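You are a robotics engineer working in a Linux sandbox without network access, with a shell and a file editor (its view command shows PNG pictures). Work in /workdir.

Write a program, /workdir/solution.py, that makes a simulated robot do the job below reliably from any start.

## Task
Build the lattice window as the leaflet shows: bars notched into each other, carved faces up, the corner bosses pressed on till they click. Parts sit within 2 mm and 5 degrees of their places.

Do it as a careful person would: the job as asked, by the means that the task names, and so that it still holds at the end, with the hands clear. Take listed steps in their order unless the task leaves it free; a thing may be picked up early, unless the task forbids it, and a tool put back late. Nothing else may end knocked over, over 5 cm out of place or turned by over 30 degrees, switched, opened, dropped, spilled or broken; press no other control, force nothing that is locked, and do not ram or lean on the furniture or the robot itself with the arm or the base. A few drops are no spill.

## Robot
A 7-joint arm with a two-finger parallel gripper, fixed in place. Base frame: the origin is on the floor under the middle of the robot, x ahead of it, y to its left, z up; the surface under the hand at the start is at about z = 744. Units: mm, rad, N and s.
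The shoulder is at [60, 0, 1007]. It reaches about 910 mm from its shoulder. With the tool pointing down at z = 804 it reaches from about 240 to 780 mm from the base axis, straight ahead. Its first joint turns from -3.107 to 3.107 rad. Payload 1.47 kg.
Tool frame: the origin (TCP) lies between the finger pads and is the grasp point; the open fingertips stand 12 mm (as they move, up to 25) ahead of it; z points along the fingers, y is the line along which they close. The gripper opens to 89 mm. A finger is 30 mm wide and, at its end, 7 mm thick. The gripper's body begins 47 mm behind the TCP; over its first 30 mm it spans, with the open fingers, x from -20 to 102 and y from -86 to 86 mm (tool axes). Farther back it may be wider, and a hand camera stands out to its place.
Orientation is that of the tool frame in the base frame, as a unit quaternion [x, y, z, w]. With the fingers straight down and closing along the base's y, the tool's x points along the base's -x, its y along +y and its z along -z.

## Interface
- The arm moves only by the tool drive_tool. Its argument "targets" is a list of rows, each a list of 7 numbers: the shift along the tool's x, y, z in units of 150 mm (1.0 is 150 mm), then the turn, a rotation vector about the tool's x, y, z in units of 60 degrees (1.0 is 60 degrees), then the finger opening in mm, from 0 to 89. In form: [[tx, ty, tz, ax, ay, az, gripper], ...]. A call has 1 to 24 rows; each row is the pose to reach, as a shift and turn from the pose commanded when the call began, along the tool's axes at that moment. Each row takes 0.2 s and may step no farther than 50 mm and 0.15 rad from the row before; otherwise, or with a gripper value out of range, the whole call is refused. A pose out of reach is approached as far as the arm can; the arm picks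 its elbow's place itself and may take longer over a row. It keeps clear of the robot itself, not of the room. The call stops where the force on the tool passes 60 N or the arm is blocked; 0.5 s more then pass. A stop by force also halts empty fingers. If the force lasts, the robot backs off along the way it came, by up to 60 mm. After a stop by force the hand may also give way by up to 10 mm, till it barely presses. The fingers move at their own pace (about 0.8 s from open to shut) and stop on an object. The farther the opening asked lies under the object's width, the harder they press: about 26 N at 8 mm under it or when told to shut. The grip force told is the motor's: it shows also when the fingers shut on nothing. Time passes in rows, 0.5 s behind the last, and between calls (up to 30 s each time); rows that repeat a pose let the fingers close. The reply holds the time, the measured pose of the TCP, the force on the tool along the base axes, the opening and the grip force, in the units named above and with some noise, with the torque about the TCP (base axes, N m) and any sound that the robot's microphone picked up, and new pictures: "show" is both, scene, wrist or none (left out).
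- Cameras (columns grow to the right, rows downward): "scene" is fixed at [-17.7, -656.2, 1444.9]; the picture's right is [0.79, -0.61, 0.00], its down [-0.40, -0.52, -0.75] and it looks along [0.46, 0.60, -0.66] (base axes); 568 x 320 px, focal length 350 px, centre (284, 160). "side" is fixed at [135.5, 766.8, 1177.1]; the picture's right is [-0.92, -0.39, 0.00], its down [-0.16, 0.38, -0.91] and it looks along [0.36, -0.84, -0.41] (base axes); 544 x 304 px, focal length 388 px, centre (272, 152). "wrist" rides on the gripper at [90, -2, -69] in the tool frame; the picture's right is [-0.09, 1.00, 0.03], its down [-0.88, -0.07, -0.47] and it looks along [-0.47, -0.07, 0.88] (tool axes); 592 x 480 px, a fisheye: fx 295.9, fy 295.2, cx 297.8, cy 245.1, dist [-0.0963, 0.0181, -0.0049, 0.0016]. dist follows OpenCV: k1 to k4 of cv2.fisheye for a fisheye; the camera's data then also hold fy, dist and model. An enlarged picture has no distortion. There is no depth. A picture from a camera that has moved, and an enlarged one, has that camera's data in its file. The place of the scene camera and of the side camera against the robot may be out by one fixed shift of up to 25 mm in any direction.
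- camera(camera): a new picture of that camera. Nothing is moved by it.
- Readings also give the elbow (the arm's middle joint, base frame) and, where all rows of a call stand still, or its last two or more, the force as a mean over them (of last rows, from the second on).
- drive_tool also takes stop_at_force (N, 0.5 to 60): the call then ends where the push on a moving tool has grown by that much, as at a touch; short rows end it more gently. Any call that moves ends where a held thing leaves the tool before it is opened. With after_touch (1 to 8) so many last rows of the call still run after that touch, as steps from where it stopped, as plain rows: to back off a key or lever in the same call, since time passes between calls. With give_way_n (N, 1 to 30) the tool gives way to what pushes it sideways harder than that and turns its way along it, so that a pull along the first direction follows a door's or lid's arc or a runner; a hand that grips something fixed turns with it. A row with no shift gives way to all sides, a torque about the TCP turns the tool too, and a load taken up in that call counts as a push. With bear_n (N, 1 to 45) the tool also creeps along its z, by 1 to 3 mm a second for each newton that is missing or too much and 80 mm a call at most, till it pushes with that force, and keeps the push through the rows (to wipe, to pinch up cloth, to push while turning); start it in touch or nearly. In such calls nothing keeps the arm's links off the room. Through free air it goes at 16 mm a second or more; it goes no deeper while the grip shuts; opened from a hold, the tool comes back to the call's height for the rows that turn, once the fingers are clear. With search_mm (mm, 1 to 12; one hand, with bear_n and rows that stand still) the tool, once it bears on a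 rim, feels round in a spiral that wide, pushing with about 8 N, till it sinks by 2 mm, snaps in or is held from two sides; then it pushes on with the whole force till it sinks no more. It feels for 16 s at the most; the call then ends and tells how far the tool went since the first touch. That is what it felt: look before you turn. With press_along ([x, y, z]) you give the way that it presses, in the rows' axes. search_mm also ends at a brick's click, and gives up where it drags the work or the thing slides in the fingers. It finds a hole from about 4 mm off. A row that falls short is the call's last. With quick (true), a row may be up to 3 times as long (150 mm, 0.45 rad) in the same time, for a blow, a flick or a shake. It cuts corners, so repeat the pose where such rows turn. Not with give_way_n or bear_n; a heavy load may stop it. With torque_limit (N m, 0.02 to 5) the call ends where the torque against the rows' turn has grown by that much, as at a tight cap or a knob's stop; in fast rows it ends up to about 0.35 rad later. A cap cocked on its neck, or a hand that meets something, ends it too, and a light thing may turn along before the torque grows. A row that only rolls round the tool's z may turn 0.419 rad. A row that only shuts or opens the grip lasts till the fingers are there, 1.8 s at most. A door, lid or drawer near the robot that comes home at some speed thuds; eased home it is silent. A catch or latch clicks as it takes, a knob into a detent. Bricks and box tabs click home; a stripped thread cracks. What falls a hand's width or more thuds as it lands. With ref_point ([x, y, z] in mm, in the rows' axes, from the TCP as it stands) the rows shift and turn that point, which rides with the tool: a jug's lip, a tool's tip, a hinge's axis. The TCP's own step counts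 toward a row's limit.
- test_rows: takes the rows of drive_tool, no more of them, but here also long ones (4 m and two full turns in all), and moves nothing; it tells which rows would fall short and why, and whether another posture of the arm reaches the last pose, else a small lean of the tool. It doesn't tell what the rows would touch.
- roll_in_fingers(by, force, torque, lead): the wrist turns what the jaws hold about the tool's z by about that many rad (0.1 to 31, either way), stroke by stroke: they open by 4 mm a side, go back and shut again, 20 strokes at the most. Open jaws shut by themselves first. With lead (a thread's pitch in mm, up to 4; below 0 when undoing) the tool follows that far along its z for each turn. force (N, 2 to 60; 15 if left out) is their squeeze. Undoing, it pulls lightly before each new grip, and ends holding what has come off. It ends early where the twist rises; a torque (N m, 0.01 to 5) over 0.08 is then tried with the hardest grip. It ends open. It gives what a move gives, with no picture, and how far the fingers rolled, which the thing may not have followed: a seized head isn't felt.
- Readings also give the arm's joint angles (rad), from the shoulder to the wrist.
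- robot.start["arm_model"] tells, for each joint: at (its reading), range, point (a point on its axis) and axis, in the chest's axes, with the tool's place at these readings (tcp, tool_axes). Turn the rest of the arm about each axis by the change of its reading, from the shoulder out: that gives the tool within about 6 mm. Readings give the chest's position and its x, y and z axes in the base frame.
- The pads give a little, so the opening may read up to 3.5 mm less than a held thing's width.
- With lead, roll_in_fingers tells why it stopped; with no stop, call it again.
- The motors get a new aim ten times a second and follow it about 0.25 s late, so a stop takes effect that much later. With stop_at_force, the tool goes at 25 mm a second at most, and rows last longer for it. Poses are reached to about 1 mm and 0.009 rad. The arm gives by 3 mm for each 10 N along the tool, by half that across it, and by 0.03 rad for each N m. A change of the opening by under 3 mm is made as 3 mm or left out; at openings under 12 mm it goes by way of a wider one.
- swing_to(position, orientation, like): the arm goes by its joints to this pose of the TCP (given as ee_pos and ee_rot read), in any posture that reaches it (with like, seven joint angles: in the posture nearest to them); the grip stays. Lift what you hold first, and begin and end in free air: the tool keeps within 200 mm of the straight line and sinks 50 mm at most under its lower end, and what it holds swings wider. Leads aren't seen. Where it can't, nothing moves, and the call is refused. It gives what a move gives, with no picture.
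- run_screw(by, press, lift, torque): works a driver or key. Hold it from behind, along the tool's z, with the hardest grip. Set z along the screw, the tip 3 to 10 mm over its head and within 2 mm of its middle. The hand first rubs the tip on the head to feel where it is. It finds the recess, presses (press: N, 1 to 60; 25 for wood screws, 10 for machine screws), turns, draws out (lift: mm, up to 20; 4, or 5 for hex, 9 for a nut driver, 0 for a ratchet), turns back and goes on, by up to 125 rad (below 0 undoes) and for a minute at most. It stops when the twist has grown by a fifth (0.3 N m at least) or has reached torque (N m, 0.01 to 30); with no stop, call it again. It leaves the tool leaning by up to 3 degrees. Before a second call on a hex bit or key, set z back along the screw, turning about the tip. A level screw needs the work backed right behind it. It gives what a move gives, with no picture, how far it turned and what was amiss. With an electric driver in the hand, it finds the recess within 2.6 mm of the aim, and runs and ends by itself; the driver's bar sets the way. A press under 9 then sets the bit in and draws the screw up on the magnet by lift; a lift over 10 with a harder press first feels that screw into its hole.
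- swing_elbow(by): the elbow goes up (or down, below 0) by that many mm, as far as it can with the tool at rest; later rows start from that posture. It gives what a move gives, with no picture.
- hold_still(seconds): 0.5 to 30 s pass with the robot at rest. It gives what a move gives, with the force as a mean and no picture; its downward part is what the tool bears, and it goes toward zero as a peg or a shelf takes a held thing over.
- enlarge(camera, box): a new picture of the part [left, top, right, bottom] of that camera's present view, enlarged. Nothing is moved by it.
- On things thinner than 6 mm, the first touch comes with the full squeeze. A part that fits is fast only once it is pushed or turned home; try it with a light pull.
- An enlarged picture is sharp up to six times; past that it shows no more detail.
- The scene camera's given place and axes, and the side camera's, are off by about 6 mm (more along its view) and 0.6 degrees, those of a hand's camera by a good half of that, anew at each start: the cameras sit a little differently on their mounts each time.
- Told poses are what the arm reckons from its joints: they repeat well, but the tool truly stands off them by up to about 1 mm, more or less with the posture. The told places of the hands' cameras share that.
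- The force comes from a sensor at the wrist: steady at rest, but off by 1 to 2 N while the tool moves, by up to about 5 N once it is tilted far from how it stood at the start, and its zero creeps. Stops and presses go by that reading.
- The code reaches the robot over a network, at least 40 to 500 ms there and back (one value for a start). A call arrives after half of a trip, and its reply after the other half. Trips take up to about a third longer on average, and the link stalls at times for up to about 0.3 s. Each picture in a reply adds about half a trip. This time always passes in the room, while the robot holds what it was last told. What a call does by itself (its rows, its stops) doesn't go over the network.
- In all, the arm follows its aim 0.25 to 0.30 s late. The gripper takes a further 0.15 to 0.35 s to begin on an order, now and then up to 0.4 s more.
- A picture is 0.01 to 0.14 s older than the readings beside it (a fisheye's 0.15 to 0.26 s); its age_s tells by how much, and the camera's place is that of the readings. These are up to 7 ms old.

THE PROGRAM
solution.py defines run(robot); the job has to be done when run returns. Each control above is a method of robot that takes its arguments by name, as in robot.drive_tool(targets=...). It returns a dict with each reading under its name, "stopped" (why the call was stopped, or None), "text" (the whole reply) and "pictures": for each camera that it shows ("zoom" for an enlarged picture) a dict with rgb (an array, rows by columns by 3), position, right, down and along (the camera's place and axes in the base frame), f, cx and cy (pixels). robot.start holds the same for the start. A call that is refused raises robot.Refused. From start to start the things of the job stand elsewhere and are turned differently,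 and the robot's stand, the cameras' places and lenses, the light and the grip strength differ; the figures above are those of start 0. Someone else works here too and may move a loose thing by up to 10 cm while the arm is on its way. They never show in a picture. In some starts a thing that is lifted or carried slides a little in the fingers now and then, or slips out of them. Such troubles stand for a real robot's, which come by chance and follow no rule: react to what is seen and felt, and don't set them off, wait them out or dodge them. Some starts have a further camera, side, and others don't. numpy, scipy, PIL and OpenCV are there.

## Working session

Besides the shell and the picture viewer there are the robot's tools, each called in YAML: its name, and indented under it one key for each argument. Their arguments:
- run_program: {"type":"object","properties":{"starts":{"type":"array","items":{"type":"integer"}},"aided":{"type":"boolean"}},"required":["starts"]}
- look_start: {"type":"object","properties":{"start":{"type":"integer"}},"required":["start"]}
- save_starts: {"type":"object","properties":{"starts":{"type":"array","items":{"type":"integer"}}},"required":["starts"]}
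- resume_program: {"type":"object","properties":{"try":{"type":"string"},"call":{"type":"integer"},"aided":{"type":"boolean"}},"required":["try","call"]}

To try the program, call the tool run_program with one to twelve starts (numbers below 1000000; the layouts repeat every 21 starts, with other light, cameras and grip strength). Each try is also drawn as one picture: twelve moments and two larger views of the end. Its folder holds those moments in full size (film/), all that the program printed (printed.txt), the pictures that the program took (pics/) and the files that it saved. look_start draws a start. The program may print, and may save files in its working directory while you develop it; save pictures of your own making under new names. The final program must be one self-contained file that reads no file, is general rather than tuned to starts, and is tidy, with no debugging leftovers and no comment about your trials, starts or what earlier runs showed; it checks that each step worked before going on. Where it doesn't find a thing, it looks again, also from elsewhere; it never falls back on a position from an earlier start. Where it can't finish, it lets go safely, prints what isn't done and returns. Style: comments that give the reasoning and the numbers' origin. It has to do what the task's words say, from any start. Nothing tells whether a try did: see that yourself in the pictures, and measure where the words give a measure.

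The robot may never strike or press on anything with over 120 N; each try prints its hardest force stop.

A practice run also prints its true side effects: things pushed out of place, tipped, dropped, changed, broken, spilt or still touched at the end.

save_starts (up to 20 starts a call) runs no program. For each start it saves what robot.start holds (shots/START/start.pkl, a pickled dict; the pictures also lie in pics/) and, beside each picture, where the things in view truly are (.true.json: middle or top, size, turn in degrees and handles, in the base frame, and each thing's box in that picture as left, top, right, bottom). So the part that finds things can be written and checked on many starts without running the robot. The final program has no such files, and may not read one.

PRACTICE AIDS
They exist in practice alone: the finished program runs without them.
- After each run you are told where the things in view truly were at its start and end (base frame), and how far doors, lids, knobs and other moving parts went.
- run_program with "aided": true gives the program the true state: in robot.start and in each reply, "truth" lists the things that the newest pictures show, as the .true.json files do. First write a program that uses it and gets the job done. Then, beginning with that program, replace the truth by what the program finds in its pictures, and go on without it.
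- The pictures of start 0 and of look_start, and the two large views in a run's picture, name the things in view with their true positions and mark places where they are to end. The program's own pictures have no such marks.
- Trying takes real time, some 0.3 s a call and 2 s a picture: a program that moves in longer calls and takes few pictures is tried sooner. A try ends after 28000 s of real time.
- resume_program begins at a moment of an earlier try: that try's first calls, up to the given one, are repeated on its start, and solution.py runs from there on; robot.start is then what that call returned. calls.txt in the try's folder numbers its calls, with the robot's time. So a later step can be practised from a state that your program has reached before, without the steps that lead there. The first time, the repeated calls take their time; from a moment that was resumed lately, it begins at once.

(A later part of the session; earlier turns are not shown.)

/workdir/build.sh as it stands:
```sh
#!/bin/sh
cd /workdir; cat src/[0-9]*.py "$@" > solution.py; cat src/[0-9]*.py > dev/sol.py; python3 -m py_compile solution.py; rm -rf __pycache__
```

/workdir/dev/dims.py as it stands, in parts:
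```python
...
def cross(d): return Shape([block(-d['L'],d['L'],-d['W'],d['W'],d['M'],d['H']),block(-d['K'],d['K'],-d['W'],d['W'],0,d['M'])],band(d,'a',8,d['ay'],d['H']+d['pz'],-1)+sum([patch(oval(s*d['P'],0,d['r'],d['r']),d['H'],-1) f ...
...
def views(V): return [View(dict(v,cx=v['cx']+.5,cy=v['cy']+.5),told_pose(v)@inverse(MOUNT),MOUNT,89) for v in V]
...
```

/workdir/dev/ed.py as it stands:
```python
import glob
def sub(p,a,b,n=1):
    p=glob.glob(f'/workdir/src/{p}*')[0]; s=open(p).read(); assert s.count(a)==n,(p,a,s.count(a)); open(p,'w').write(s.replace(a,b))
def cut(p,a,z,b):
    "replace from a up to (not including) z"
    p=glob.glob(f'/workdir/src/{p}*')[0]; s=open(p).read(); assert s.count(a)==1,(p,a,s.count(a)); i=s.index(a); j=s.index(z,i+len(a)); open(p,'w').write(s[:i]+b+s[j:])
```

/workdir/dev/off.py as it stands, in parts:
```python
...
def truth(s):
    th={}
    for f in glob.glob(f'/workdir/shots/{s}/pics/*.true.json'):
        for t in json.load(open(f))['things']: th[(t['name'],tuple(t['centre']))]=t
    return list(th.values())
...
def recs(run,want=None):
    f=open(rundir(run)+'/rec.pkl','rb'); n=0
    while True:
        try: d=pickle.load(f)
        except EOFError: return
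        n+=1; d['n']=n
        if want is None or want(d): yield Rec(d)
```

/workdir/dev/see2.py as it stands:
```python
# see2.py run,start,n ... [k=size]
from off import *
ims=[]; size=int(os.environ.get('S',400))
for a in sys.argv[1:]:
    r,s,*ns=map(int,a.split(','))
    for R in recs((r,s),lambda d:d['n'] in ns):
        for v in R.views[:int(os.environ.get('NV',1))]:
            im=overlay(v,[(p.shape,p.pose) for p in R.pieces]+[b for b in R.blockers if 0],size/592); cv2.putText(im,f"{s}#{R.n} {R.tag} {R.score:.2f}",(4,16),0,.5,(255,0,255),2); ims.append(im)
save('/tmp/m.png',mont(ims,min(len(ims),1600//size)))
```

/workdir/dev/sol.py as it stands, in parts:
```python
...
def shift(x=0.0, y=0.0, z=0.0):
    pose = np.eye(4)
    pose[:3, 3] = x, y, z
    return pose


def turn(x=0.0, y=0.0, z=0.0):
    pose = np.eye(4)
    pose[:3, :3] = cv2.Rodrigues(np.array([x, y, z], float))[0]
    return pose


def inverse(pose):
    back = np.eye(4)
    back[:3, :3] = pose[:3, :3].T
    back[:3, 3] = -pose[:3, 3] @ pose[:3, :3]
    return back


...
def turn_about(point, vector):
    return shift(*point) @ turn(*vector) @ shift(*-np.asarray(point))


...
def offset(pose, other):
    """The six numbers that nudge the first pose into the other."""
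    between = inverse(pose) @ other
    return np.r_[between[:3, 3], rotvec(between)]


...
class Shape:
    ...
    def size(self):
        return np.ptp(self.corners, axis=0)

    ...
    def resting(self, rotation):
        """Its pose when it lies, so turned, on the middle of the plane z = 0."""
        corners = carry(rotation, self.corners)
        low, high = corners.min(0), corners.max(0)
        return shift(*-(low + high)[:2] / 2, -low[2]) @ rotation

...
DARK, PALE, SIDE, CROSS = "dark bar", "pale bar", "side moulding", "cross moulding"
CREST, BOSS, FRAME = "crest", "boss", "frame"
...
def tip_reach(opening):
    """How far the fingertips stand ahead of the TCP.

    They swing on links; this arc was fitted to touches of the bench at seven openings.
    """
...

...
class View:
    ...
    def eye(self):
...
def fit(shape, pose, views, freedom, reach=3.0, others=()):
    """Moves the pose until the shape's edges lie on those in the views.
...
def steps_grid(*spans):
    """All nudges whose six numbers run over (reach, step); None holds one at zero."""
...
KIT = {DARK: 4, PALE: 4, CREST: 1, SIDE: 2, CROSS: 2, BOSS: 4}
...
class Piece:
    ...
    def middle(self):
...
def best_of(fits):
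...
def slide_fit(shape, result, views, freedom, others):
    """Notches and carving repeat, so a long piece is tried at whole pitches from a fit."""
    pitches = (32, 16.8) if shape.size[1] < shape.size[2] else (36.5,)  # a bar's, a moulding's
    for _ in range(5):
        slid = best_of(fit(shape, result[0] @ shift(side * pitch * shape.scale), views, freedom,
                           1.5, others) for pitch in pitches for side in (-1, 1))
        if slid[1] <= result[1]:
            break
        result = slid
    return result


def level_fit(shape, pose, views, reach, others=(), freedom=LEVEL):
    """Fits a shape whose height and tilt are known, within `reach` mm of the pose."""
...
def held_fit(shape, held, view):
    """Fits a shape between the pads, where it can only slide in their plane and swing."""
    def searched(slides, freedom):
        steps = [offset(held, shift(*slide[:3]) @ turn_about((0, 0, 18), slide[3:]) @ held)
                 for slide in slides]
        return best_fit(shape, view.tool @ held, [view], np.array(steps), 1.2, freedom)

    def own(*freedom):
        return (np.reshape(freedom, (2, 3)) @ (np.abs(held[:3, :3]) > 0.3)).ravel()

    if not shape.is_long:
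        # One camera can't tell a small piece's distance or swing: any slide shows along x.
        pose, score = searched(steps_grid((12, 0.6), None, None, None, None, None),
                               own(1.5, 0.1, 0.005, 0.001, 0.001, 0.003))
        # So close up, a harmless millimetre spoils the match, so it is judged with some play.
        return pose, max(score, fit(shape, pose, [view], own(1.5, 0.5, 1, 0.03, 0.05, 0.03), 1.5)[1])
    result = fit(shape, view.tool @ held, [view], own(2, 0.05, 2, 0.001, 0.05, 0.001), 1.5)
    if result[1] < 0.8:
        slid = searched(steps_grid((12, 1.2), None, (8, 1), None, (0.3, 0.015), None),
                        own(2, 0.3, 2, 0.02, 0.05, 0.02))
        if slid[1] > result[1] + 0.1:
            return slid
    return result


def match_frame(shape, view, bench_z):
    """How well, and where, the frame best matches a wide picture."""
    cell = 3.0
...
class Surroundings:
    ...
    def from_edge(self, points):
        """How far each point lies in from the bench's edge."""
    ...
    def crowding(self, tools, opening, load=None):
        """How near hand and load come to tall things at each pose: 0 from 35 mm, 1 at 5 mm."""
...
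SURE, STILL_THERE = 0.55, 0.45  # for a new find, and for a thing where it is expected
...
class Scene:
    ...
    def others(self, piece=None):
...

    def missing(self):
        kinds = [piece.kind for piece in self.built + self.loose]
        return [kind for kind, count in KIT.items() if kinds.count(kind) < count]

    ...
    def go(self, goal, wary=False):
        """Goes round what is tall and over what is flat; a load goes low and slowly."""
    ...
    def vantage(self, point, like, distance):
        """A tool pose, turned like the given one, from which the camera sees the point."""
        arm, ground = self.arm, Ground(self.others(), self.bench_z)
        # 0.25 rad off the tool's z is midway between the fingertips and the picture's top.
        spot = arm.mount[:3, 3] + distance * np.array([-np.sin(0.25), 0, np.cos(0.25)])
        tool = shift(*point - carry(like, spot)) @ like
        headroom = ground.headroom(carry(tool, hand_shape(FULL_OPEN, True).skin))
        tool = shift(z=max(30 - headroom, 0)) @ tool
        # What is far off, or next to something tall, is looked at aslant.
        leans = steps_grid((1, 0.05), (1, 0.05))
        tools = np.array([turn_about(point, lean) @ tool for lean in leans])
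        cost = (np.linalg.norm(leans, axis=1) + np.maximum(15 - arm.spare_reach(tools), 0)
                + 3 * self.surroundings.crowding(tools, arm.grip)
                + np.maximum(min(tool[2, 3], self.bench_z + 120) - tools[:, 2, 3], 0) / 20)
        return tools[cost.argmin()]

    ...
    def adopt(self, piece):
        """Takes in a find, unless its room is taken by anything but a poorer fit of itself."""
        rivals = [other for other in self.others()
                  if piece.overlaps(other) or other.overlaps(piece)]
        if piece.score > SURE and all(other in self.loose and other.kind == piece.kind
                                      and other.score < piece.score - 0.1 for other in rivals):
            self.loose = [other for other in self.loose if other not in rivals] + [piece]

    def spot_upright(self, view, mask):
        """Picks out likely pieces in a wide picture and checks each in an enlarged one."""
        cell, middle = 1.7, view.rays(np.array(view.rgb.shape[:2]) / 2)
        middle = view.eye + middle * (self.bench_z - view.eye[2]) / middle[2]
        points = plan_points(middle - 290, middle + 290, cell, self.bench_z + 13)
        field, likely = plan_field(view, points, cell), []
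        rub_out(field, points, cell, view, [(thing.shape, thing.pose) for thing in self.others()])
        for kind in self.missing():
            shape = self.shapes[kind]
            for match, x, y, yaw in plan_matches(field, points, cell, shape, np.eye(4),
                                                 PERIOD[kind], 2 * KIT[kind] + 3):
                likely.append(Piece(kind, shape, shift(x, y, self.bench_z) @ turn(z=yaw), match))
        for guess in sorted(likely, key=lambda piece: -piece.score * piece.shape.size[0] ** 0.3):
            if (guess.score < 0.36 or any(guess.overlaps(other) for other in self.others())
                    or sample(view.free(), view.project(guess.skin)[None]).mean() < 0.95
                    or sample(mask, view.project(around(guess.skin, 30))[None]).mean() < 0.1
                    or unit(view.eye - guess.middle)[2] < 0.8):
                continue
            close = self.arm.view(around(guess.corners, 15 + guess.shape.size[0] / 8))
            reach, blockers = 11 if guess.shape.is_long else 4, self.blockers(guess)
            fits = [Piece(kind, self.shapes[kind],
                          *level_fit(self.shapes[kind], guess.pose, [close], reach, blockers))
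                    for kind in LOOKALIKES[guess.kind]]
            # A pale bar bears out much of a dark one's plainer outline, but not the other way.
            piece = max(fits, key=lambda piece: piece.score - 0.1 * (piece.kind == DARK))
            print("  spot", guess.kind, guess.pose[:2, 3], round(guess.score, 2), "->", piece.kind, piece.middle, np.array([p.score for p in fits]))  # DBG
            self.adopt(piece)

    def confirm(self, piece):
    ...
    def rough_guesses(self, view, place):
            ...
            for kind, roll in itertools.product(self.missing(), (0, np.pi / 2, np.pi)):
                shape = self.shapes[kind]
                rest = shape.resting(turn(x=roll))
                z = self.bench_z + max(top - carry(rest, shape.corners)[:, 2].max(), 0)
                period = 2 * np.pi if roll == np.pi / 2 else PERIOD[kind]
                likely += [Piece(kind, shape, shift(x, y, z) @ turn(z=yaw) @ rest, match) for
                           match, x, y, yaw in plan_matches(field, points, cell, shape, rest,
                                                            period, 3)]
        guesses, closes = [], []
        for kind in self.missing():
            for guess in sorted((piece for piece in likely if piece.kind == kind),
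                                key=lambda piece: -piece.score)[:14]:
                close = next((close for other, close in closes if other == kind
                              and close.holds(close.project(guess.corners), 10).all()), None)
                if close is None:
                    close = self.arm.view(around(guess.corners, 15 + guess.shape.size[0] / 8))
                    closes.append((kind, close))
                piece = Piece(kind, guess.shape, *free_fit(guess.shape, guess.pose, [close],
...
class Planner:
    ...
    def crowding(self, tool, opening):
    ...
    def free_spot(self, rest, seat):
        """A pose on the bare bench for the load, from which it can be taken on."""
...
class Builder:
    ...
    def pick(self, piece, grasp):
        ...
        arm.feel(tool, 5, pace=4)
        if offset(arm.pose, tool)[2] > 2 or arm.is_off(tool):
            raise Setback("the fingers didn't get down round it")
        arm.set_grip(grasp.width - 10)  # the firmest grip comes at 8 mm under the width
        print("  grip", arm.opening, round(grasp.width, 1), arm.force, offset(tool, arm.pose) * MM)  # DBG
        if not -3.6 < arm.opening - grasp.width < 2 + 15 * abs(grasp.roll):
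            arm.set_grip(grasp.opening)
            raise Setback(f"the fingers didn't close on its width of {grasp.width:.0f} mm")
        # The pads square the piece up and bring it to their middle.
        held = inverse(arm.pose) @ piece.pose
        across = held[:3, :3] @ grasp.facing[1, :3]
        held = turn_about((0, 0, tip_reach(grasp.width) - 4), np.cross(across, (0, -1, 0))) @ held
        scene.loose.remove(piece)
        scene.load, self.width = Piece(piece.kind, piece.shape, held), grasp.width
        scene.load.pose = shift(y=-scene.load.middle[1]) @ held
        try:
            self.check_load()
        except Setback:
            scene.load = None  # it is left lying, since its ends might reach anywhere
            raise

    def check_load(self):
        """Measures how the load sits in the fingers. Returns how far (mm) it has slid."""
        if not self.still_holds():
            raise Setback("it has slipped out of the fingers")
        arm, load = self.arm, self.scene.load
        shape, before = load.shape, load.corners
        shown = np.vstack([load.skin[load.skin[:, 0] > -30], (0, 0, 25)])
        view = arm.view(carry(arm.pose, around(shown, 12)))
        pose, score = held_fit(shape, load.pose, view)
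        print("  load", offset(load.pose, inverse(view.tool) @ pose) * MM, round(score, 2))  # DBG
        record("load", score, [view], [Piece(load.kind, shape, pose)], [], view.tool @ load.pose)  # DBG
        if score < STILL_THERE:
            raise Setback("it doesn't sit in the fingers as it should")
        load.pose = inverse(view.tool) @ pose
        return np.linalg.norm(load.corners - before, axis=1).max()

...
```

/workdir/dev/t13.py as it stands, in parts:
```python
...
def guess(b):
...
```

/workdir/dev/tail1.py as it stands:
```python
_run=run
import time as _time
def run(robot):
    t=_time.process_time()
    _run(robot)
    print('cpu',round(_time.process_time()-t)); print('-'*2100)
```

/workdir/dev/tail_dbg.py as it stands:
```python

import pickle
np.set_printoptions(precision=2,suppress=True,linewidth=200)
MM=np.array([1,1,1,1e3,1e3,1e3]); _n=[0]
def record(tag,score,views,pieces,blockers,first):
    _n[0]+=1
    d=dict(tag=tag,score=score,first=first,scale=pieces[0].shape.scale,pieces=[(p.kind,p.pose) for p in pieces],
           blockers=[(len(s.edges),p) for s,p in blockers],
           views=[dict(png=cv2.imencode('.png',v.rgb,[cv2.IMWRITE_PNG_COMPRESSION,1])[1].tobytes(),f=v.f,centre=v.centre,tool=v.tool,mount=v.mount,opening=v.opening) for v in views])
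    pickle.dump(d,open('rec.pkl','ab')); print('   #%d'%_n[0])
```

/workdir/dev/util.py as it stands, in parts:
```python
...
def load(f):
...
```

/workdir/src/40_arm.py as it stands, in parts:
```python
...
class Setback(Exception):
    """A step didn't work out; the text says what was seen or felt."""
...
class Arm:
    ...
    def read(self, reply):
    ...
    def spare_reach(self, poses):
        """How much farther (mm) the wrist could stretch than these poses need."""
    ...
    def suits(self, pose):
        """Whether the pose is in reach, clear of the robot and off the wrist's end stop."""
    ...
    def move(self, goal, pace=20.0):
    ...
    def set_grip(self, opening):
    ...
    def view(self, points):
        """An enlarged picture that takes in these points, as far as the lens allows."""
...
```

```bash
cd /workdir && sed -n 503,720p runs/024_start31/printed.txt | grep  "PICK\|confirm boss\|: \|second\|SHORT" | awk '!/second/ || $NF>0.4' | cut -c1-130 | head -30; grep "spot boss" runs/024_start31/printed.txt | awk '{s=$NF; gsub(/[][]/,"",s); if (s>0.5) print}' | cut -c1-120; grep "spot boss" runs/024_start27/printed.txt | awk '{s=$NF; gsub(/[][]/,"",s); if (s>0.5) print}' | cut -c1-120; grep "spot crest" runs/024_start32/printed.txt | head -5 | cut -c1-120
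```

```text
PICK boss [741.37 -91.74 753.72] att 0 bench along 10 pitch -0.90 roll 0.06 spare 12 bite 3.6 cost 40.27 twist 0.1 t 1043.8
  confirm boss [741.37 -91.74 753.72] [ 4.9  -3.68 -0.   -0.78] 0.19
boss: it is no longer where it lay
  confirm boss [ 735.27 -234.43  753.72] [ 3.54 -1.15 -0.    0.01] 0.19
PICK boss [ 575.11 -375.63  753.72] att 0 seat along 0 pitch 0.00 roll 0.00 spare 12 bite 6.4 cost 0.53 twist 0.1 t 1093.0
  confirm boss [ 575.11 -375.63  753.72] [0.6  0.43 0.   0.1 ] 0.92
  confirm boss [ 575.71 -375.21  753.72] [-0.07  0.49 -0.   -1.35] 0.98
PICK boss [ 642.16 -426.71  753.72] att 0 seat along -10 pitch 0.00 roll 0.00 spare 12 bite 5.7 cost 0.78 twist 0.1 t 1147.7
  confirm boss [ 642.16 -426.71  753.72] [ 0.54 -0.71  0.    0.02] 0.97
  confirm boss [ 642.7  -427.42  753.72] [-0.16  0.34 -0.   -1.16] 0.98
boss: stopped in row 12: the held thing left the tool; the commanded pose is now the measured one
PICK boss [ 691.3  -507.35  753.72] att 0 bench along 10 pitch -0.50 roll 0.00 spare 12 bite 5.1 cost 1.02 twist 0.2 t 1184.2
  confirm boss [ 691.3  -507.35  753.72] [ 0.92 -1.1  -0.    0.02] 0.92
  confirm boss [ 692.22 -508.45  753.72] [-0.27  0.08  0.   -0.  ] 1.0
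PICK boss [ 580.   -400.    753.72] att 0 seat along 0 pitch 0.00 roll 0.00 spare 12 bite 6.4 cost 0.48 twist -0.4 t 1216.1
  confirm boss [ 580.   -400.    753.72] [ 0.14 -0.68  0.    0.05] 0.89
  confirm boss [ 580.14 -400.68  753.72] [-0.04  0.46  0.   -8.15] 0.95
PICK boss [359.55 709.67 753.72] att 0 bench along 10 pitch -0.30 roll 0.00 spare 12 bite 5.7 cost 0.63 twist -0.1 t 1268.2
  confirm boss [359.55 709.67 753.72] [-3.73 -2.29  0.   -0.05] 0.28
boss: it is no longer where it lay
   SHORT [ -70.52   14.6    57.24 -198.68  -95.53 -248.05] [ 1.25  0.99  0.03  0.51 -0.03  1.64  1.15] [-0.5 -0.9 -0.5]
  second boss [451.89 655.11 756.2 ] up [-0.    0.07  1.  ] low 1.7 0.57 0.41
  second boss [432.97 651.82 779.55] up [ 0.02  1.   -0.01] low 22.3 0.5 0.45
   SHORT [  64.95 -119.22   77.69  -16.71   69.59 -283.44] [ 1.04  1.14  0.09  0.28 -0.14  1.63 -0.17] [-0.8 -0.6 -0.6]
  spot boss [ 571.78 -377.38] 0.8 -> boss [ 575.11 -375.63  753.72] [0.61]
  spot boss [ 675.1  -140.74] 0.83 -> boss [ 678.88 -139.14  753.72] [0.72]
  spot boss [690.02 451.9 ] 0.47 -> boss [690.74 452.17 753.72] [0.53]
  spot boss [361.92 706.9 ] 0.42 -> boss [359.55 709.67 753.72] [0.59]
  spot boss [ 691.56 -504.27] 0.86 -> boss [ 691.3  -507.35  753.72] [0.71]
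  spot boss [ 642.26 -426.07] 0.8 -> boss [ 642.16 -426.71  753.72] [0.97]
  spot boss [742.56 -92.87] 0.47 -> boss [741.37 -91.74 753.72] [0.55]
  spot boss [ 735.76 -235.67] 0.41 -> boss [ 735.27 -234.43  753.72] [0.58]
  spot boss [ 531.84 -135.73] 0.73 -> boss [ 531.62 -134.58  737.86] [0.66]
  spot boss [ 674.64 -134.03] 0.65 -> boss [ 675.05 -132.61  737.86] [0.69]
  spot boss [635.02  50.75] 0.74 -> boss [637.1   51.43 737.86] [0.66]
  spot boss [751.67 214.46] 0.46 -> boss [751.53 214.09 737.86] [0.57]
  spot boss [749.97 185.56] 0.44 -> boss [751.1  189.29 737.86] [0.55]
  spot crest [308.05 161.28] 0.41 -> crest [306.95 158.18 750.57] [0.18]
  spot crest [126.21 270.22] 0.4 -> crest [126.36 274.07 750.57] [0.08]
  spot crest [663.65 466.81] 0.39 -> crest [667.91 465.45 750.57] [0.06]
  spot crest [306.65 393.71] 0.37 -> crest [308.1  394.59 750.57] [0.09]
  spot crest [796.25 521.21] 0.37 -> crest [796.59 523.64 750.57] [0.07]
```

```bash
cd /workdir/dev && cat > t22.py <<'E'
from off import *
import re
T=[];F=[]
for f in sorted(glob.glob('/workdir/runs/0[12][3-9]_*/printed.txt')):
    s=int(f.split('start')[1].split('/')[0]); th=truth(s); txt=open(f).read()
    if not th or int(f.split('/')[3][:3])<17: continue
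    good=[np.array(m.split(),float)[:2] for m,sc in re.findall(r'confirm [a-z ]+\[([^\]]*)\] \[[^\]]*\] ([\d.]+)',txt) if float(sc)>.6]+[np.array(t['centre'][:2]) for t in th]
    best={}
    for k0,m,k,p,sc in re.findall(r'spot ([a-z ]+) \[[^\]]*\] ([\d.]+) -> ([a-z ]+) \[([^\]]*)\] \[([^\]]*)\]',txt):
        p=np.array(p.split(),float)[:2]; sc=max(map(float,sc.split())); d=np.linalg.norm(good-p,axis=1)
        if d.min()<6 and sc>.4: 
            key=(k,tuple((p/25).round())); best[key]=max(best.get(key,(0,)),(sc,float(m),k,s,tuple(p.round())))
        elif sc>.5: F.append((k,sc,float(m),s,tuple(p.round())))
    T+=best.values()
for k in KIT:
    print(k,'TRUE low',[(a,b,s) for a,b,kk,s,p in sorted(T,key=lambda t:t[0]+t[1]) if kk==k][:9])
    print('   FALSE',[(a,b,s,int(p[0]),int(p[1])) for kk,a,b,s,p in sorted(F,key=lambda t:-t[1]-t[2]) if kk==k][:9])
E
python3 t22.py; cd ..; sed -n 96,720p runs/024_start30/printed.txt | grep -v "^   #\|rough\|elbow\|  frame\|straighten\|  ->\|confirm \(boss\|pale\|side\|cross\|crest\)" | awk '!/second/ || $NF>0.48' | cut -c1-150 | sed -n 49,75p
```

```text
dark bar TRUE low [(0.42, 0.48, 26), (0.46, 0.48, 4), (0.47, 0.55, 28), (0.43, 0.61, 9), (0.44, 0.64, 7), (0.63, 0.48, 5), (0.65, 0.51, 17), (0.75, 0.44, 9), (0.76, 0.43, 22)]
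   FALSE [(0.62, 0.67, 32, 323, -127), (0.55, 0.71, 30, 330, -135), (0.54, 0.67, 32, 322, -79), (0.53, 0.63, 11, 322, 88), (0.6, 0.48, 14, 504, -128)]
pale bar TRUE low [(0.87, 0.47, 23), (0.83, 0.54, 4), (0.93, 0.44, 21), (0.97, 0.4, 23), (0.92, 0.45, 32), (0.97, 0.42, 16), (0.89, 0.5, 6), (0.91, 0.49, 21), (0.89, 0.52, 11)]
   FALSE [(1.0, 0.49, 31, 347, -104), (0.91, 0.48, 24, 521, 305), (0.73, 0.41, 4, 255, -445)]
crest TRUE low [(0.62, 0.64, 27), (0.69, 0.64, 9), (0.6, 0.74, 7), (0.69, 0.74, 25), (0.54, 0.89, 32), (0.75, 0.69, 6), (0.62, 0.82, 11), (0.63, 0.81, 17), (0.62, 0.83, 11)]
   FALSE []
side moulding TRUE low [(0.92, 0.44, 18), (0.75, 0.64, 22), (0.85, 0.55, 22), (0.82, 0.62, 11), (0.86, 0.59, 11), (0.87, 0.62, 18), (0.82, 0.67, 32), (0.85, 0.67, 9), (0.92, 0.62, 23)]
   FALSE []
cross moulding TRUE low [(0.85, 0.67, 30), (0.87, 0.67, 18), (0.89, 0.7, 15), (0.91, 0.68, 11), (0.97, 0.63, 30), (0.91, 0.7, 11), (0.91, 0.72, 9), (0.89, 0.75, 11), (0.96, 0.68, 6)]
   FALSE []
boss TRUE low [(0.64, 0.49, 17), (0.54, 0.65, 17), (0.6, 0.61, 17), (0.61, 0.61, 28), (0.69, 0.53, 33), (0.54, 0.69, 19), (0.57, 0.67, 28), (0.55, 0.73, 26), (0.59, 0.7, 4)]
   FALSE [(0.58, 0.8, 10, 693, -508), (0.51, 0.75, 12, 601, 527), (0.57, 0.46, 27, 752, 214), (0.54, 0.48, 9, 394, -387), (0.55, 0.47, 31, 741, -92), (0.59, 0.42, 31, 360, 710), (0.51, 0.49, 9, 508, -309), (0.53, 0.47, 31, 691, 452), (0.55, 0.44, 27, 751, 189)]
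   left -0.5 [0.3 0.  0.1]
  load [ 0.12  0.03  0.09 -0.06 -1.75 -1.8 ] 0.76
   over 0.1
  inspect [0.57 0.26] [-0.57 -0.06  0.14] 0.83
  second dark bar [533.25 265.59 728.23] up [-0.   -0.28 -0.96] low -15.5 0.6 0.52
  second dark bar [561.84  39.   726.03] up [ 0.03  0.93 -0.36] low -18.7 0.42 0.54
  second dark bar [807.76 367.75 742.37] up [ 0.   -0.01  1.  ] low -0.1 0.86 0.83
  second dark bar [807.77 367.76 742.37] up [ 0.   -0.01  1.  ] low -0.1 0.86 0.83
PICK dark bar [807.77 367.76 742.37] att 0 bench along 84 pitch 0.00 roll -0.48 spare 5 bite 3.6 cost 6.48 twist 1.6 t 1311.1
  confirm dark bar [807.77 367.76 742.37] [-0.49  0.19 -0.01 -0.66] 0.85
   crowd [0.   1.29 1.29] 6
  confirm dark bar [807.89 367.24 742.36] [ 0.37 -0.33  0.   -0.14] 0.76
  grip 10.8 9.6 [ 0.7 -0.1  1.1] [ 0.34 -0.01 -0.15 -5.73  2.43  1.96]
  load [  -6.75   -0.76  -24.75    4.82 -182.52   10.01] 0.48
   crowd [13.7  18.03  0.  ] 13
  load [-18.01   0.53  20.97  -2.31 246.19  -5.48] 0.55
dark bar: the bench isn't to be felt under it
  load [ 1.53  0.02  1.11 -0.18 -5.05  0.56] 0.45
setting it down: it doesn't sit in the fingers as it should
```

```bash
cd /workdir && grep -A18 "PICK dark bar .807" runs/024_start30/printed.txt | grep "#" | tr -d '\n'; n=$(grep -A18 "PICK dark bar .807" runs/024_start30/printed.txt | grep "#" | tr -d ' #' | head -4 | tr '\n' ',' | sed 's/,$//'); cd dev; S=400 python3 see2.py 24,30,$n; cd ..; sed -n 706,800p runs/024_start30/printed.txt | grep "PICK\|second" | head -5 | cut -c1-150
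```

```text
   #164   #165   #166   #167   #168   #169  second dark bar [696.86 186.99 742.35] up [ 0.01 -0.02  1.  ] low -0.0 0.89 0.74
  second dark bar [696.86 186.98 742.35] up [ 0.01 -0.02  1.  ] low -0.0 0.89 0.75
  second dark bar [696.9  187.12 742.35] up [ 0.    0.02 -1.  ] low -0.0 0.79 0.64
  second dark bar [696.91 187.11 742.35] up [ 0.    0.02 -1.  ] low -0.0 0.79 0.63
  second dark bar [836.18 221.56 821.76] up [-0.85 -0.11 -0.51] low 11.6 0.75 0.49
```

View /tmp/m.png

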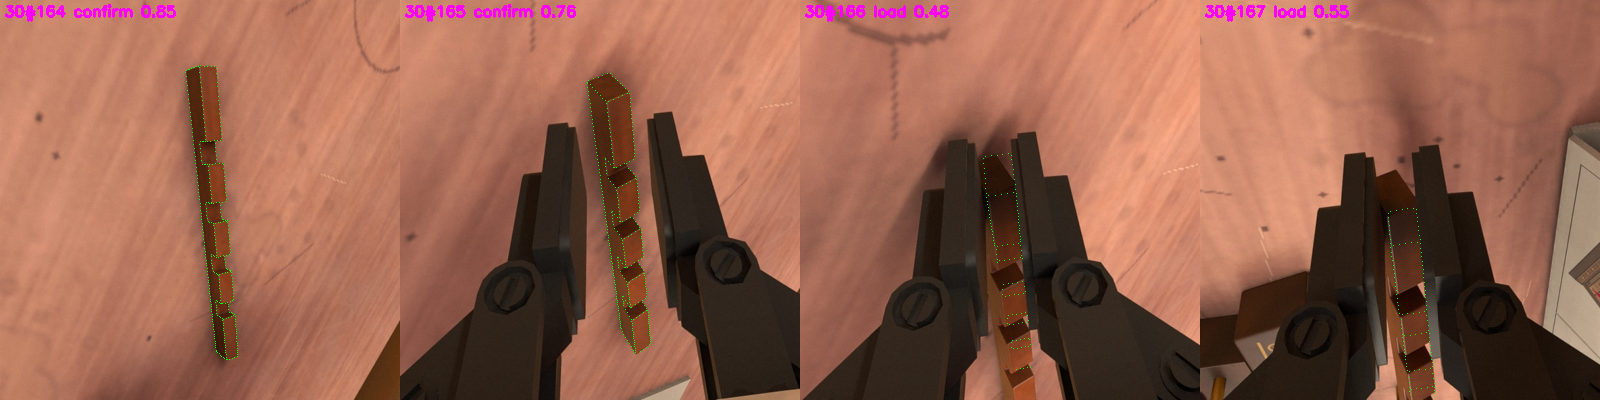

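```bash
cd /workdir/dev && python3 - <<'E'
from ed import *
sub('50_','''        slid = searched(steps_grid((12, 1.2), None, (8, 1), None, (0.3, 0.015), None),
                        own(2, 0.3, 2, 0.02, 0.05, 0.02))
        if slid[1] > result[1] + 0.1:
            return slid
''','''        slid = searched(steps_grid((12, 1.2), None, (8, 1), None, (0.3, 0.015), None),
                        own(2, 0.3, 2, 0.02, 0.05, 0.02))
        # Taken aslant, it may have stayed askew between the soft pads.
        askew = [fit(shape, view.tool @ held @ turn_about((0, 0, shape.size[2] / 2), (roll, 0, 0)),
                     [view], (2, 2, 2, 0.1, 0.03, 0.02)) for roll in np.linspace(-0.5, 0.5, 8)]
        other = best_of([slid, *askew])
        if other[1] > result[1] + 0.1:
            return other
''')
sub('60_','''    def missing(self):
        kinds = [piece.kind for piece in self.built + self.loose]
''','''    def missing(self, score=0.0):
        """The kinds of which not all pieces are known, or not known that well."""
        kinds = [piece.kind for piece in self.built + self.loose if piece.score >= score]
''')
sub('60_','''            self.loose = [other for other in self.loose if other not in rivals] + [piece]
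''','''            self.loose = [other for other in self.loose if other not in rivals] + [piece]
        if sum(other.kind == piece.kind for other in self.others()) > KIT[piece.kind]:
            self.loose.remove(min((other for other in self.loose if other.kind == piece.kind),
                                  key=lambda other: other.score))
''')
sub('60_','''        for kind in self.missing():
            shape = self.shapes[kind]
            for match''','''        for kind in self.missing(0.7):  # a seam or a knot in the bench can score 0.6
            shape = self.shapes[kind]
            for match''')
sub('60_','''np.array([p.score for p in fits]))  # DBG
            self.adopt(piece)''','''np.array([p.score for p in fits]))  # DBG
            if guess.score + piece.score > 2 * SURE:
                self.adopt(piece)''')
sub('60_','''        cost = (np.linalg.norm(leans, axis=1) + np.maximum(15 - arm.spare_reach(tools), 0)
                + 3 * self.surroundings.crowding(tools, arm.grip)
''','''        radius = np.linalg.norm((tools[:, :3, 3] - arm.shoulder)[:, :2], axis=1)
        cost = (np.linalg.norm(leans, axis=1) + np.maximum(15 - arm.spare_reach(tools), 0)
                + np.maximum(240 - radius, 0) / 20 + 3 * self.surroundings.crowding(tools, arm.grip)
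''')
sub('60_','''        guesses, closes = [], []
''','''        likely = [piece for piece in likely if self.surroundings.from_edge(piece.corners).max() > -60]
        guesses, closes = [], []
''')
E
cd ..; ./build.sh dev/tail_dbg.py dev/tail1.py; cd dev; cat > t23.py <<'E'
from off import *
MM=np.array([1,1,1,1e3,1e3,1e3]); n=0
for run in [(24,s) for s in range(26,34)]+[(17,9),(18,14),(18,7),(23,23)]:
    for r in recs(run,lambda d:d['tag']=='load' and d['pieces'][0][0] not in (CREST,BOSS) and d['score']<0.8):
        v=r.views[0]; held=inverse(v.tool)@r.first; p,s=held_fit(r.piece.shape,held,v); n+=1
        if abs(s-r.score)>0.06: print(run,r.n,r.piece.kind[:5],'%.2f %.2f'%(r.score,s),(offset(r.first,r.piece.pose)*MM).round(1),(offset(r.first,p)*MM).round(1))
print(n)
E
python3 t23.py; cd ..; sed -n 1080,1118p runs/024_start30/printed.txt | grep -v "#\|rough\|elbow\|  frame" | cut -c1-130 | tail -22
```

```text
(24, 26) 4 dark  0.68 0.79 [ 0.1  0.   0.  -0.2 -2.   0.9] [ 0.1  0.2  0.1 20.3 -2.6  5.8]
(24, 26) 35 dark  0.75 0.85 [-0.6  0.   0.6 -0.2 11.6  0.7] [-0.5  0.3  0.4  3.2  9.6  4.9]
(24, 28) 21 dark  0.72 0.83 [-0.1  0.1 -0.5 -0.5  2.4 -0.6] [-0.7  0.2 -0.  -3.1 11.6 -1.7]
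(24, 30) 49 dark  0.73 0.85 [-0.1  0.  -0.1 -0.1 -5.  -0.8] [-0.1  0.5  0.   5.4 -6.1 -5.8]
(24, 33) 30 dark  0.74 0.88 [-0.6 -0.  -0.6  0.   7.1  0.6] [ 0.2 -0.1 -0.   2.  -1.7 -2.2]
(17, 9) 21 dark  0.59 0.86 [  1.6  -0.4  -1.5  20.9 -31.9  -1.3] [ -0.2   3.5   1.  273.    1.4   2.5]
(17, 9) 22 dark  0.62 0.86 [ -1.6   0.3   1.5 -11.3  16.    6.6] [ -1.2   3.7   1.7 228.7  24.3   1. ]
(18, 14) 3 dark  0.65 0.76 [-0.1 -0.  -1.2  0.2  7.3  0.2] [  0.6  -1.3  -0.2 -66.8  -3.3   0.7]
(23, 23) 42 dark  0.74 0.89 [-0.  -0.   0.3  0.3  1.5 -1. ] [-0.4  0.4 -0.  36.3  7.  -0.9]
61
   left 5.0 [-0.6 -0.2  0.5]
   left 1.1 [-1.1 -1.   5.9]
  load [-0.14 -0.09  1.38  0.4  24.56  2.07] 0.89
   over 7.0
   left 1.1 [-1.6 -0.3  6.9]
  load [-0.01  0.    0.12  0.03  2.5   0.  ] 0.9
   over 6.7
   left 1.1 [-1.7 -0.1  6.7]
  load [-0.01  0.    0.11  0.02  1.49 -0.12] 0.92
   over 6.5
  inspect [1.09 7.06] [-0.89  0.1   3.44] 0.96
   touch 7.62
   pressed 7.62 [-5.  -1.   9.6] [-0.1  0. ]
  inspect [1.   6.95] [-0.86  0.02  3.22] 0.97
   touch 8.09
   pressed 7.99 [-5.2 -1.   9. ] [ 0.1 -0.1]
  inspect [0.99 6.83] [-0.85  0.03  3.16] 0.97
cross moulding: it doesn't sit in its place
```

```bash
cd /workdir/dev && python3 - <<'E'
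from ed import *
cut('50_','''        # Taken aslant, it may have stayed askew''','''    return result


def match_frame''','''        if slid[1] > result[1] + 0.1:
            return slid
''')
cut('70_','''        # The pads square the piece up''','''        except Setback:
            scene.load = None  # it is left''','''        # The pads bring the piece to their middle and square it up, though not always fully.
        held, guesses = inverse(arm.pose) @ piece.pose, []
        squaring = np.cross(held[:3, :3] @ grasp.facing[1, :3], (0, -1, 0))
        for share in np.linspace(1, 0, 1 + int(abs(grasp.roll) / 0.07)):
            piece.pose = turn_about((0, 0, tip_reach(grasp.width) - 4), share * squaring) @ held
            guesses.append(shift(y=-piece.middle[1]) @ piece.pose)
        scene.loose.remove(piece)
        scene.load, self.width = Piece(piece.kind, piece.shape, guesses[0]), grasp.width
        try:
            self.check_load(guesses[1:])
''')
sub('70_','''    def check_load(self):''','''    def check_load(self, other_guesses=()):''')
sub('70_','''        pose, score = held_fit(shape, load.pose, view)
''','''        pose, score = best_of(held_fit(shape, held, view) for held in (load.pose, *other_guesses))
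''')
E
cd ..; ./build.sh dev/tail_dbg.py dev/tail1.py; cd dev; cat > t23.py <<'E'
from off import *
MM=np.array([1,1,1,1e3,1e3,1e3])
for run,n in (((24,30),166),((17,9),21)):
    a,r=recs(run,lambda d:d['n'] in (n-1,n)); v=r.views[0]; sh=r.piece.shape
    held=inverse(v.tool)@a.piece.pose; ac=held[:3,1]*-np.sign(held[1,1]); sq=np.cross(ac,(0,-1,0)); print(a.tag,sq)
    for share in np.linspace(1,0,1+int(np.linalg.norm(sq)/.07)):
        P=Piece(DARK,sh,turn_about((0,0,tip_reach(sh.size[1])-4),share*sq)@held); g=shift(y=-P.middle[1])@P.pose
        p,s=held_fit(sh,g,v); p2,s2=held_fit(sh,shift(y=-share*P.middle[1])@P.pose,v)
        print('%.2f %.2f'%(share,s),(offset(v.tool@g,p)*MM).round(1),round(P.middle[1],1),'%.2f'%s2)
E
python3 t23.py
```

```text
confirm [-0.47 -0.   -0.  ]
1.00 0.50 [  -8.3   -0.7  -22.1    1.5 -142.5    8.7] 0.1 0.50
0.83 0.49 [-15.2  -0.9  -7.6  -7.1  55.9   3. ] -0.4 0.51
0.67 0.34 [-2.5  0.  -1.1 -0.1 12.4  0.4] -0.9 0.34
0.50 0.41 [-1.6  0.  -0.8 -0.1 11.1  0. ] -1.3 0.39
0.33 0.35 [-1.   0.6 -0.9 -0.   7.9 -0.8] -1.7 0.66
0.17 0.25 [-0.5 -1.3 -0.8 -0.   0.  10.7] -2.2 0.67
0.00 0.32 [ -0.4   0.8  -1.2   0.   -0.5 -11.3] -2.6 0.50
confirm [0.46 0.   0.  ]
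1.00 0.59 [  1.5  -0.4  -1.4  20.7 -31.4  -1.3] 0.3 0.59
0.83 0.53 [-0.3  0.   0.5 -0.2 -0.7 -0.7] 0.8 0.52
0.67 0.62 [  1.4   0.1  -1.7  -0.6 -23.7  -0. ] 1.3 0.60
0.50 0.85 [-0.4  1.8  0.3 36.9  3.6  0.4] 1.8 0.85
0.33 0.57 [ -6.3   1.8   2.5 -56.1 144.  -23.4] 2.3 0.75
0.17 0.86 [  -0.3    0.6   -0.3 -107.5    1.5   -0.4] 2.8 0.76
0.00 0.37 [-0.4 -0.1 -0.6  0.1  2.4 -2.8] 3.3 0.52
```

```bash
cd /workdir/dev && python3 - <<'E'
from ed import *
sub('70_','shift(y=-piece.middle[1]) @ piece.pose','shift(y=-share * piece.middle[1]) @ piece.pose')
E
cat > tail_tip.py <<'E'

# practice only: tips each piece over once, to exercise the righting
KINDS=(DARK,PALE)
_insert=Builder.insert
def insert(self,seat):
    if seat.kind in KINDS and not getattr(seat,'tipped',0):
        seat.tipped=1; arm,scene=self.arm,self.scene
        arm.move(shift(z=25)@arm.aim)
        pose=self.planner.free_spot(scene.load.shape.resting(np.eye(4)),seat)
        for s in (1,-1):
            tool=shift(z=45)@pose@turn(x=s*0.85)@inverse(scene.load.pose)
            if arm.suits(tool) and self.planner.crowding(tool,30)<.3:
                scene.go(tool); arm.set_grip(arm.opening+14); raise Setback('TIPPED')
    return _insert(self,seat)
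Builder.insert=insert
_seats=leaflet_seats
def leaflet_seats(): return [s for s in _seats() if s.kind in KINDS]
E
sed -i "s/print('-'\*2100)/print('-'*2600)/" tail1.py; cd ..; ./build.sh dev/tail_dbg.py dev/tail_tip.py dev/tail1.py
```

```text
(no output)
```

run_program:
  starts: [21,25]

```text
start 21: the program ran to its end; ended at 948 s after 584 calls; force stops 0; side effects: none; picture: runs/025_start21/film.png
truly, at the start (base frame, mm): dark lattice bar middle [369.0, 274.0, 752.0], turned -107.0 degrees; pale lattice bar middle [432.0, 257.0, 752.0], turned 87.0 degrees; dark lattice bar middle [556.0, 108.0, 752.0], turned 8.0 degrees; pale lattice bar middle [507.0, 264.0, 752.0], turned -88.0 degrees; dark lattice bar middle [551.0, 304.0, 752.0], turned 88.0 degrees; pale lattice bar middle [474.0, 234.0, 752.0], turned -86.0 degrees; dark lattice bar middle [745.0, 235.0, 752.0], turned -43.0 degrees; pale lattice bar middle [661.0, 227.0, 752.0], turned -73.0 degrees; side moulding middle [331.0, -368.0, 750.0], turned 84.0 degrees; cross moulding middle [388.0, -378.0, 750.0], turned -103.0 degrees; side moulding middle [464.0, -334.0, 750.0], turned -101.0 degrees; cross moulding middle [504.0, -371.0, 750.0], turned -99.0 degrees; peacock crest middle [566.0, -452.0, 751.0], turned -179.0 degrees; corner boss middle [524.0, -507.0, 752.0], turned 175.0 degrees; corner boss middle [687.0, -31.0, 752.0], turned 81.0 degrees; corner boss middle [612.0, -312.0, 752.0], turned -23.0 degrees
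truly, at the end (base frame, mm): dark lattice bar middle [369.0, 280.0, 749.0], turned -91.0 degrees; pale lattice bar middle [432.0, 257.0, 752.0], turned 87.0 degrees; dark lattice bar middle [526.0, -77.0, 760.0], turned -94.0 degrees; pale lattice bar middle [507.0, 264.0, 752.0], turned -88.0 degrees; dark lattice bar middle [534.0, 300.0, 749.0], turned 85.0 degrees; pale lattice bar middle [474.0, 234.0, 752.0], turned -86.0 degrees; dark lattice bar middle [621.0, 118.0, 830.0], turned -150.0 degrees; pale lattice bar middle [661.0, 227.0, 752.0], turned -73.0 degrees; side moulding middle [331.0, -368.0, 750.0], turned 84.0 degrees; cross moulding middle [388.0, -378.0, 750.0], turned -103.0 degrees; side moulding middle [464.0, -334.0, 750.0], turned -101.0 degrees; cross moulding middle [504.0, -371.0, 750.0], turned -99.0 degrees; peacock crest middle [566.0, -452.0, 751.0], turned -179.0 degrees; corner boss middle [524.0, -507.0, 752.0], turned 175.0 degrees; corner boss middle [687.0, -31.0, 752.0], turned 81.0 degrees; corner boss middle [612.0, -312.0, 752.0], turned -23.0 degrees
----------------------------------------------------------------------------------------------------------------------------------------------------------------------------------------------------------------------------------------------------------------------------------------------------------------------------------------------------------------------------------------------------------------------------------------------------------------------------------------------------------------------------------------------------------------------------------------------------------------------------------------------------------------------------------------------------------------------------------------------------------------------------------------------------------------------------------------------------------------------------------------------------------------------------------------------------------------------------------------------------------------------------------------------------------------------------------------------------------------------------------------------------------------------------------------------------------------------------------------------------------------------------------------------------------------------------------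-----------------------------------------------------------------------------------------------------------------------------------------------------------------------------------------------------------------------------------------------------------------------------------------------------------------------------------------------------------------------------------------------------------------------------------------------------------------------------------------------------------------------------------------------------------------------------------------------------------------------------------------------------------------------------------------------------------------------------------------------------------------------------------------------------------------------------------------------------------------------------------------------------------------------------------------------------------------------------------------------------------------------------------------------------------------------------------------------------------------------------------------------------------------------------------------------------------------------------------------------------------------

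start 25: the program ran to its end; ended at 1735 s after 949 calls; force stops 0; side effects: lw low3 was dropped, not set down; picture: runs/025_start25/film.png
truly, at the start (base frame, mm): dark lattice bar middle [349.0, 167.0, 740.0], turned -102.0 degrees; pale lattice bar middle [653.0, 162.0, 740.0], turned -109.0 degrees; dark lattice bar middle [607.0, 119.0, 740.0], turned -105.0 degrees; pale lattice bar middle [429.0, -495.0, 740.0], turned 86.0 degrees; dark lattice bar middle [556.0, 187.0, 740.0], turned -103.0 degrees; pale lattice bar middle [454.0, 132.0, 740.0], turned -100.0 degrees; dark lattice bar middle [414.0, 171.0, 740.0], turned -102.0 degrees; pale lattice bar middle [259.0, -418.0, 740.0], turned 81.0 degrees; side moulding middle [226.0, -357.0, 737.0], turned -99.0 degrees; cross moulding middle [819.0, 138.0, 737.0], turned 59.0 degrees; side moulding middle [361.0, -408.0, 737.0], turned -95.0 degrees; cross moulding middle [508.0, 132.0, 737.0], turned -100.0 degrees; peacock crest middle [521.0, -358.0, 738.0], turned 156.0 degrees; corner boss middle [661.0, -247.0, 739.0], turned 68.0 degrees; corner boss middle [618.0, -203.0, 739.0], turned -35.0 degrees; corner boss middle [673.0, -35.0, 739.0], turned 92.0 degrees
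truly, at the end (base frame, mm): dark lattice bar middle [360.0, -120.0, 748.0], turned 82.0 degrees; pale lattice bar middle [653.0, 162.0, 740.0], turned -109.0 degrees; dark lattice bar middle [428.0, -130.0, 748.0], turned -98.0 degrees; pale lattice bar middle [429.0, -495.0, 740.0], turned 86.0 degrees; dark lattice bar middle [462.0, -135.0, 748.0], turned -98.0 degrees; pale lattice bar middle [458.0, 143.0, 740.0], turned -95.0 degrees; dark lattice bar middle [707.0, 102.0, 824.0], turned -67.0 degrees; pale lattice bar middle [259.0, -418.0, 740.0], turned 81.0 degrees; side moulding middle [226.0, -357.0, 737.0], turned -99.0 degrees; cross moulding middle [819.0, 138.0, 737.0], turned 59.0 degrees; side moulding middle [361.0, -408.0, 737.0], turned -95.0 degrees; cross moulding middle [508.0, 132.0, 737.0], turned -100.0 degrees; peacock crest middle [521.0, -358.0, 738.0], turned 156.0 degrees; corner boss middle [661.0, -247.0, 739.0], turned 68.0 degrees; corner boss middle [618.0, -203.0, 739.0], turned -35.0 degrees; corner boss middle [673.0, -35.0, 739.0], turned 92.0 degrees
-----------------------------------------------------------------------------------------------------------------------------------------------------------------------------------------------------------------------------------------------------------------------------------------------------------------------------------------------------------------------------------------------------------------------------------------------------------------------------------------------------------------------------------------------------------------------------------------------------------------------------------------------------------------------------------------------------------------------------------------------------------------------------------------------------------------------------------------------------------------------------------------------------------------------------------------------------------------------------------------------------------------------------------------------------------------------------------------------------------------------------------------------------------------------------------------------------------------------------------------------------------------------------------------------------------------------------------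----------------------------------------------------------------------------------------------------------------------------------------------------------------------------------------------------------------------------------------------------------------------------------------------------------------------------------------------------------------------------------------------------------------------------------------------------------------------------------------------------------------------------------------------------------------------------------------------------------------------------------------------------------------------------------------------------------------------------------------------------------------------------------------------------------------------------------------------------------------------------------------------------------------------------------------------------------------------------------------------------------------------------------------------------------------------------------------------------------------------------------------------------------------------------------------------------------------------------------------------------------------
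```

```bash
cd /workdir; for s in 21 25; do echo "== $s"; grep  "^[A-Za-z ]*: \|SHORT\|att [12]\|^missing" runs/025_start$s/printed.txt | sed 's/\.[0-9][0-9]* / /g; s/ roll 0 spare 12//' | cut -c1-130; done
```

```text
== 21
missing [] 17
dark bar: TIPPED
setting it down: there is no free spot on the bench
PICK dark bar [545 155 748.72] att 2 bench along -31 pitch 0 bite 7 cost 0 twist 0 t 340.4
dark bar: it is no longer where it lay
dark bar: TIPPED
setting it down: there is no free spot on the bench
dark bar: TIPPED
setting it down: there is no free spot on the bench
PICK dark bar [484 123 748.72] att 2 bench along -31 pitch 0 bite 7 cost 0 twist 0 t 559.4
PICK dark bar [440.   100.   829.26] att 1 bench along 0 pitch -1 bite 10 cost 1 twist 1 t 601.1
   SHORT [  71   -85   33 -962  480  358.96] [-0  0  1  2 -1  2  2.74] [ 0 -0 -0.1]
   SHORT [   72   -37   111 -1245    115   299.92] [-2  0  3  3 -2  1  2.73] [ 0 -0 -0.1]
   SHORT [  -18   -43    34 -1244   105   303.06] [-2  0  3  3 -2  1  2.71] [ 0 -0 -0.1]
   SHORT [  -17    -43     35 -1236   108   299.78] [-2  0  3  3 -2   1  2.71] [ 0 -0  0. ]
   SHORT [  -18   -45    26 -1241   108   298.13] [-2  0  3  3 -2  1  2.72] [ 0 -0  0.1]
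   SHORT [  -18   -45    26  -1241   108   298.13] [-2  0  3  3 -2  1  2.72] [ 0 -0  0.1]
dark bar: the arm can't get there
   SHORT [ 0 -0 50   0.    0.    0.  ] [-2  0   3  3 -2  1  2.72] [ 0 -0  0. ]
   SHORT [-119 -136  213  -23 1369 -124.88] [-2  0  3  3 -2  1  2.69] [ 0 -0 -0.3]
PICK dark bar [442  99 829.27] att 1 bench along 10 pitch 0 bite 8 cost 0 twist -2 t 640.4
dark bar: TIPPED
setting it down: there is no free spot on the bench
PICK dark bar [656 129 748.72] att 2 bench along -31 pitch 0 bite 7 cost 0 twist -1 t 814.5
dark bar: stopped in row 24: the arm was blocked (hand on something outside); the commanded pose is now the measured one
setting it down: stopped in row 2: the arm was blocked (hand on something outside); the commanded pose is now the measured one
PICK dark bar [659 118 748.72] att 2 bench along -31 pitch 0 bite 7 cost 0 twist -0 t 910.0
dark bar: stopped in row 15: the arm was blocked; the commanded pose is now the measured one
setting it down: stopped in row 4: the arm was blocked (hand on something outside); the commanded pose is now the measured one
Stopped: stopped in row 3: the arm was blocked; the commanded pose is now the measured one
Not in place: 3 x dark bar, 4 x pale bar
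== 25
missing [] 17
dark bar: TIPPED
setting it down: there is no free spot on the bench
dark bar: TIPPED
setting it down: there is no free spot on the bench
PICK dark bar [566 112  735 ] att 2 bench along -51 pitch 0 bite 8 cost 0 twist 1 t 594.7
PICK dark bar [560.    40.   823.12] att 1 bench along -5 pitch -0 bite 8 cost 1 twist -0 t 632.2
dark bar: TIPPED
setting it down: there is no free spot on the bench
   SHORT [  1 -37 -29   0  -3  -7.01] [ 2 -2 -1  2  -2  1  3.06] [0.  2 0.3]
   SHORT [  1 -34 -25  -5  -4  -18.21] [ 2 -2 -1  2 -2  1  3.06] [0 2 0.3]
   SHORT [ 0 -1 16  6 -1 -8.27] [ 2 -2 -1  2 -2   2  3.07] [0.  2 0.1]
PICK dark bar [563 124 735.92] att 2 bench along -26 pitch 0 bite 8 cost 0 twist 1 t 774.5
PICK dark bar [580.   140.   823.12] att 1 bench along 10 pitch 0 bite 9 cost 0 twist 2 t 812.4
PICK dark bar [708 116  735.93] att 2 bench along -26 pitch 0 bite 8 cost 0 twist 1 t 893.8
dark bar: stopped in row 19: the arm was blocked (forearm on something outside); the commanded pose is now the measured one
setting it down: stopped in row 4: the arm was blocked (forearm on something outside); the commanded pose is now the measured one
PICK dark bar [ 542 -187  761.03] att 2 bench along 94 pitch 0 bite 4 cost 3 twist -1 t 1358.9
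dark bar: it is no longer where it lay
PICK dark bar [ 553 -136  762.78] att 2 bench along -26 pitch 0 bite 15 cost 0 twist -1 t 1391.3
dark bar: it is no longer where it lay
PICK dark bar [ 550 -155  763.36] att 2 bench along -34 pitch 0 bite 15 cost 0 twist 1 t 1417.7
dark bar: it is no longer where it lay
PICK dark bar [560 -89  764.81] att 2 bench along -26 pitch -0 bite 13 cost 0 twist -1 t 1441.1
dark bar: it is no longer where it lay
PICK dark bar [ 557 -107  765.08] att 2 bench along -43 pitch 0 bite 15 cost 0 twist -1 t 1468.5
dark bar: it is no longer where it lay
PICK dark bar [560 -90  765 ] att 2 bench along -26 pitch 0 bite 15 cost 0 twist -1 t 1498.2
dark bar: it is no longer where it lay
PICK dark bar [560 -89 765.74] att 2 bench along -34 pitch 0 bite 15 cost 0 twist -1 t 1527.2
dark bar: it is no longer where it lay
PICK dark bar [559 -95 765.74] att 2 bench along -26 pitch 0 bite 15 cost 0 twist -1 t 1556.0
dark bar: it is no longer where it lay
PICK dark bar [562 -74 766.12] att 2 bench along -34 pitch 0 bite 15 cost 0 twist -1 t 1586.0
dark bar: it is no longer where it lay
PICK dark bar [ 557 -107  766.11] att 2 bench along -34 pitch 0 bite 15 cost 0 twist -1 t 1615.4
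dark bar: it is no longer where it lay
PICK dark bar [559 -98 765.88] att 2 bench along -34 pitch 0 bite 15 cost 0 twist -1 t 1645.5
dark bar: it is no longer where it lay
PICK dark bar [562 -74 766.33] att 2 bench along -26 pitch 0 bite 15 cost 0 twist 1 t 1675.8
dark bar: it is no longer where it lay
PICK dark bar [559 -95 767 ] att 2 bench along -26 pitch 0 bite 15 cost 0 twist -1 t 1701.4
dark bar: it is no longer where it lay
Stopped: a dark bar wouldn't go in
Not in place: 1 x dark bar, 4 x pale bar
```

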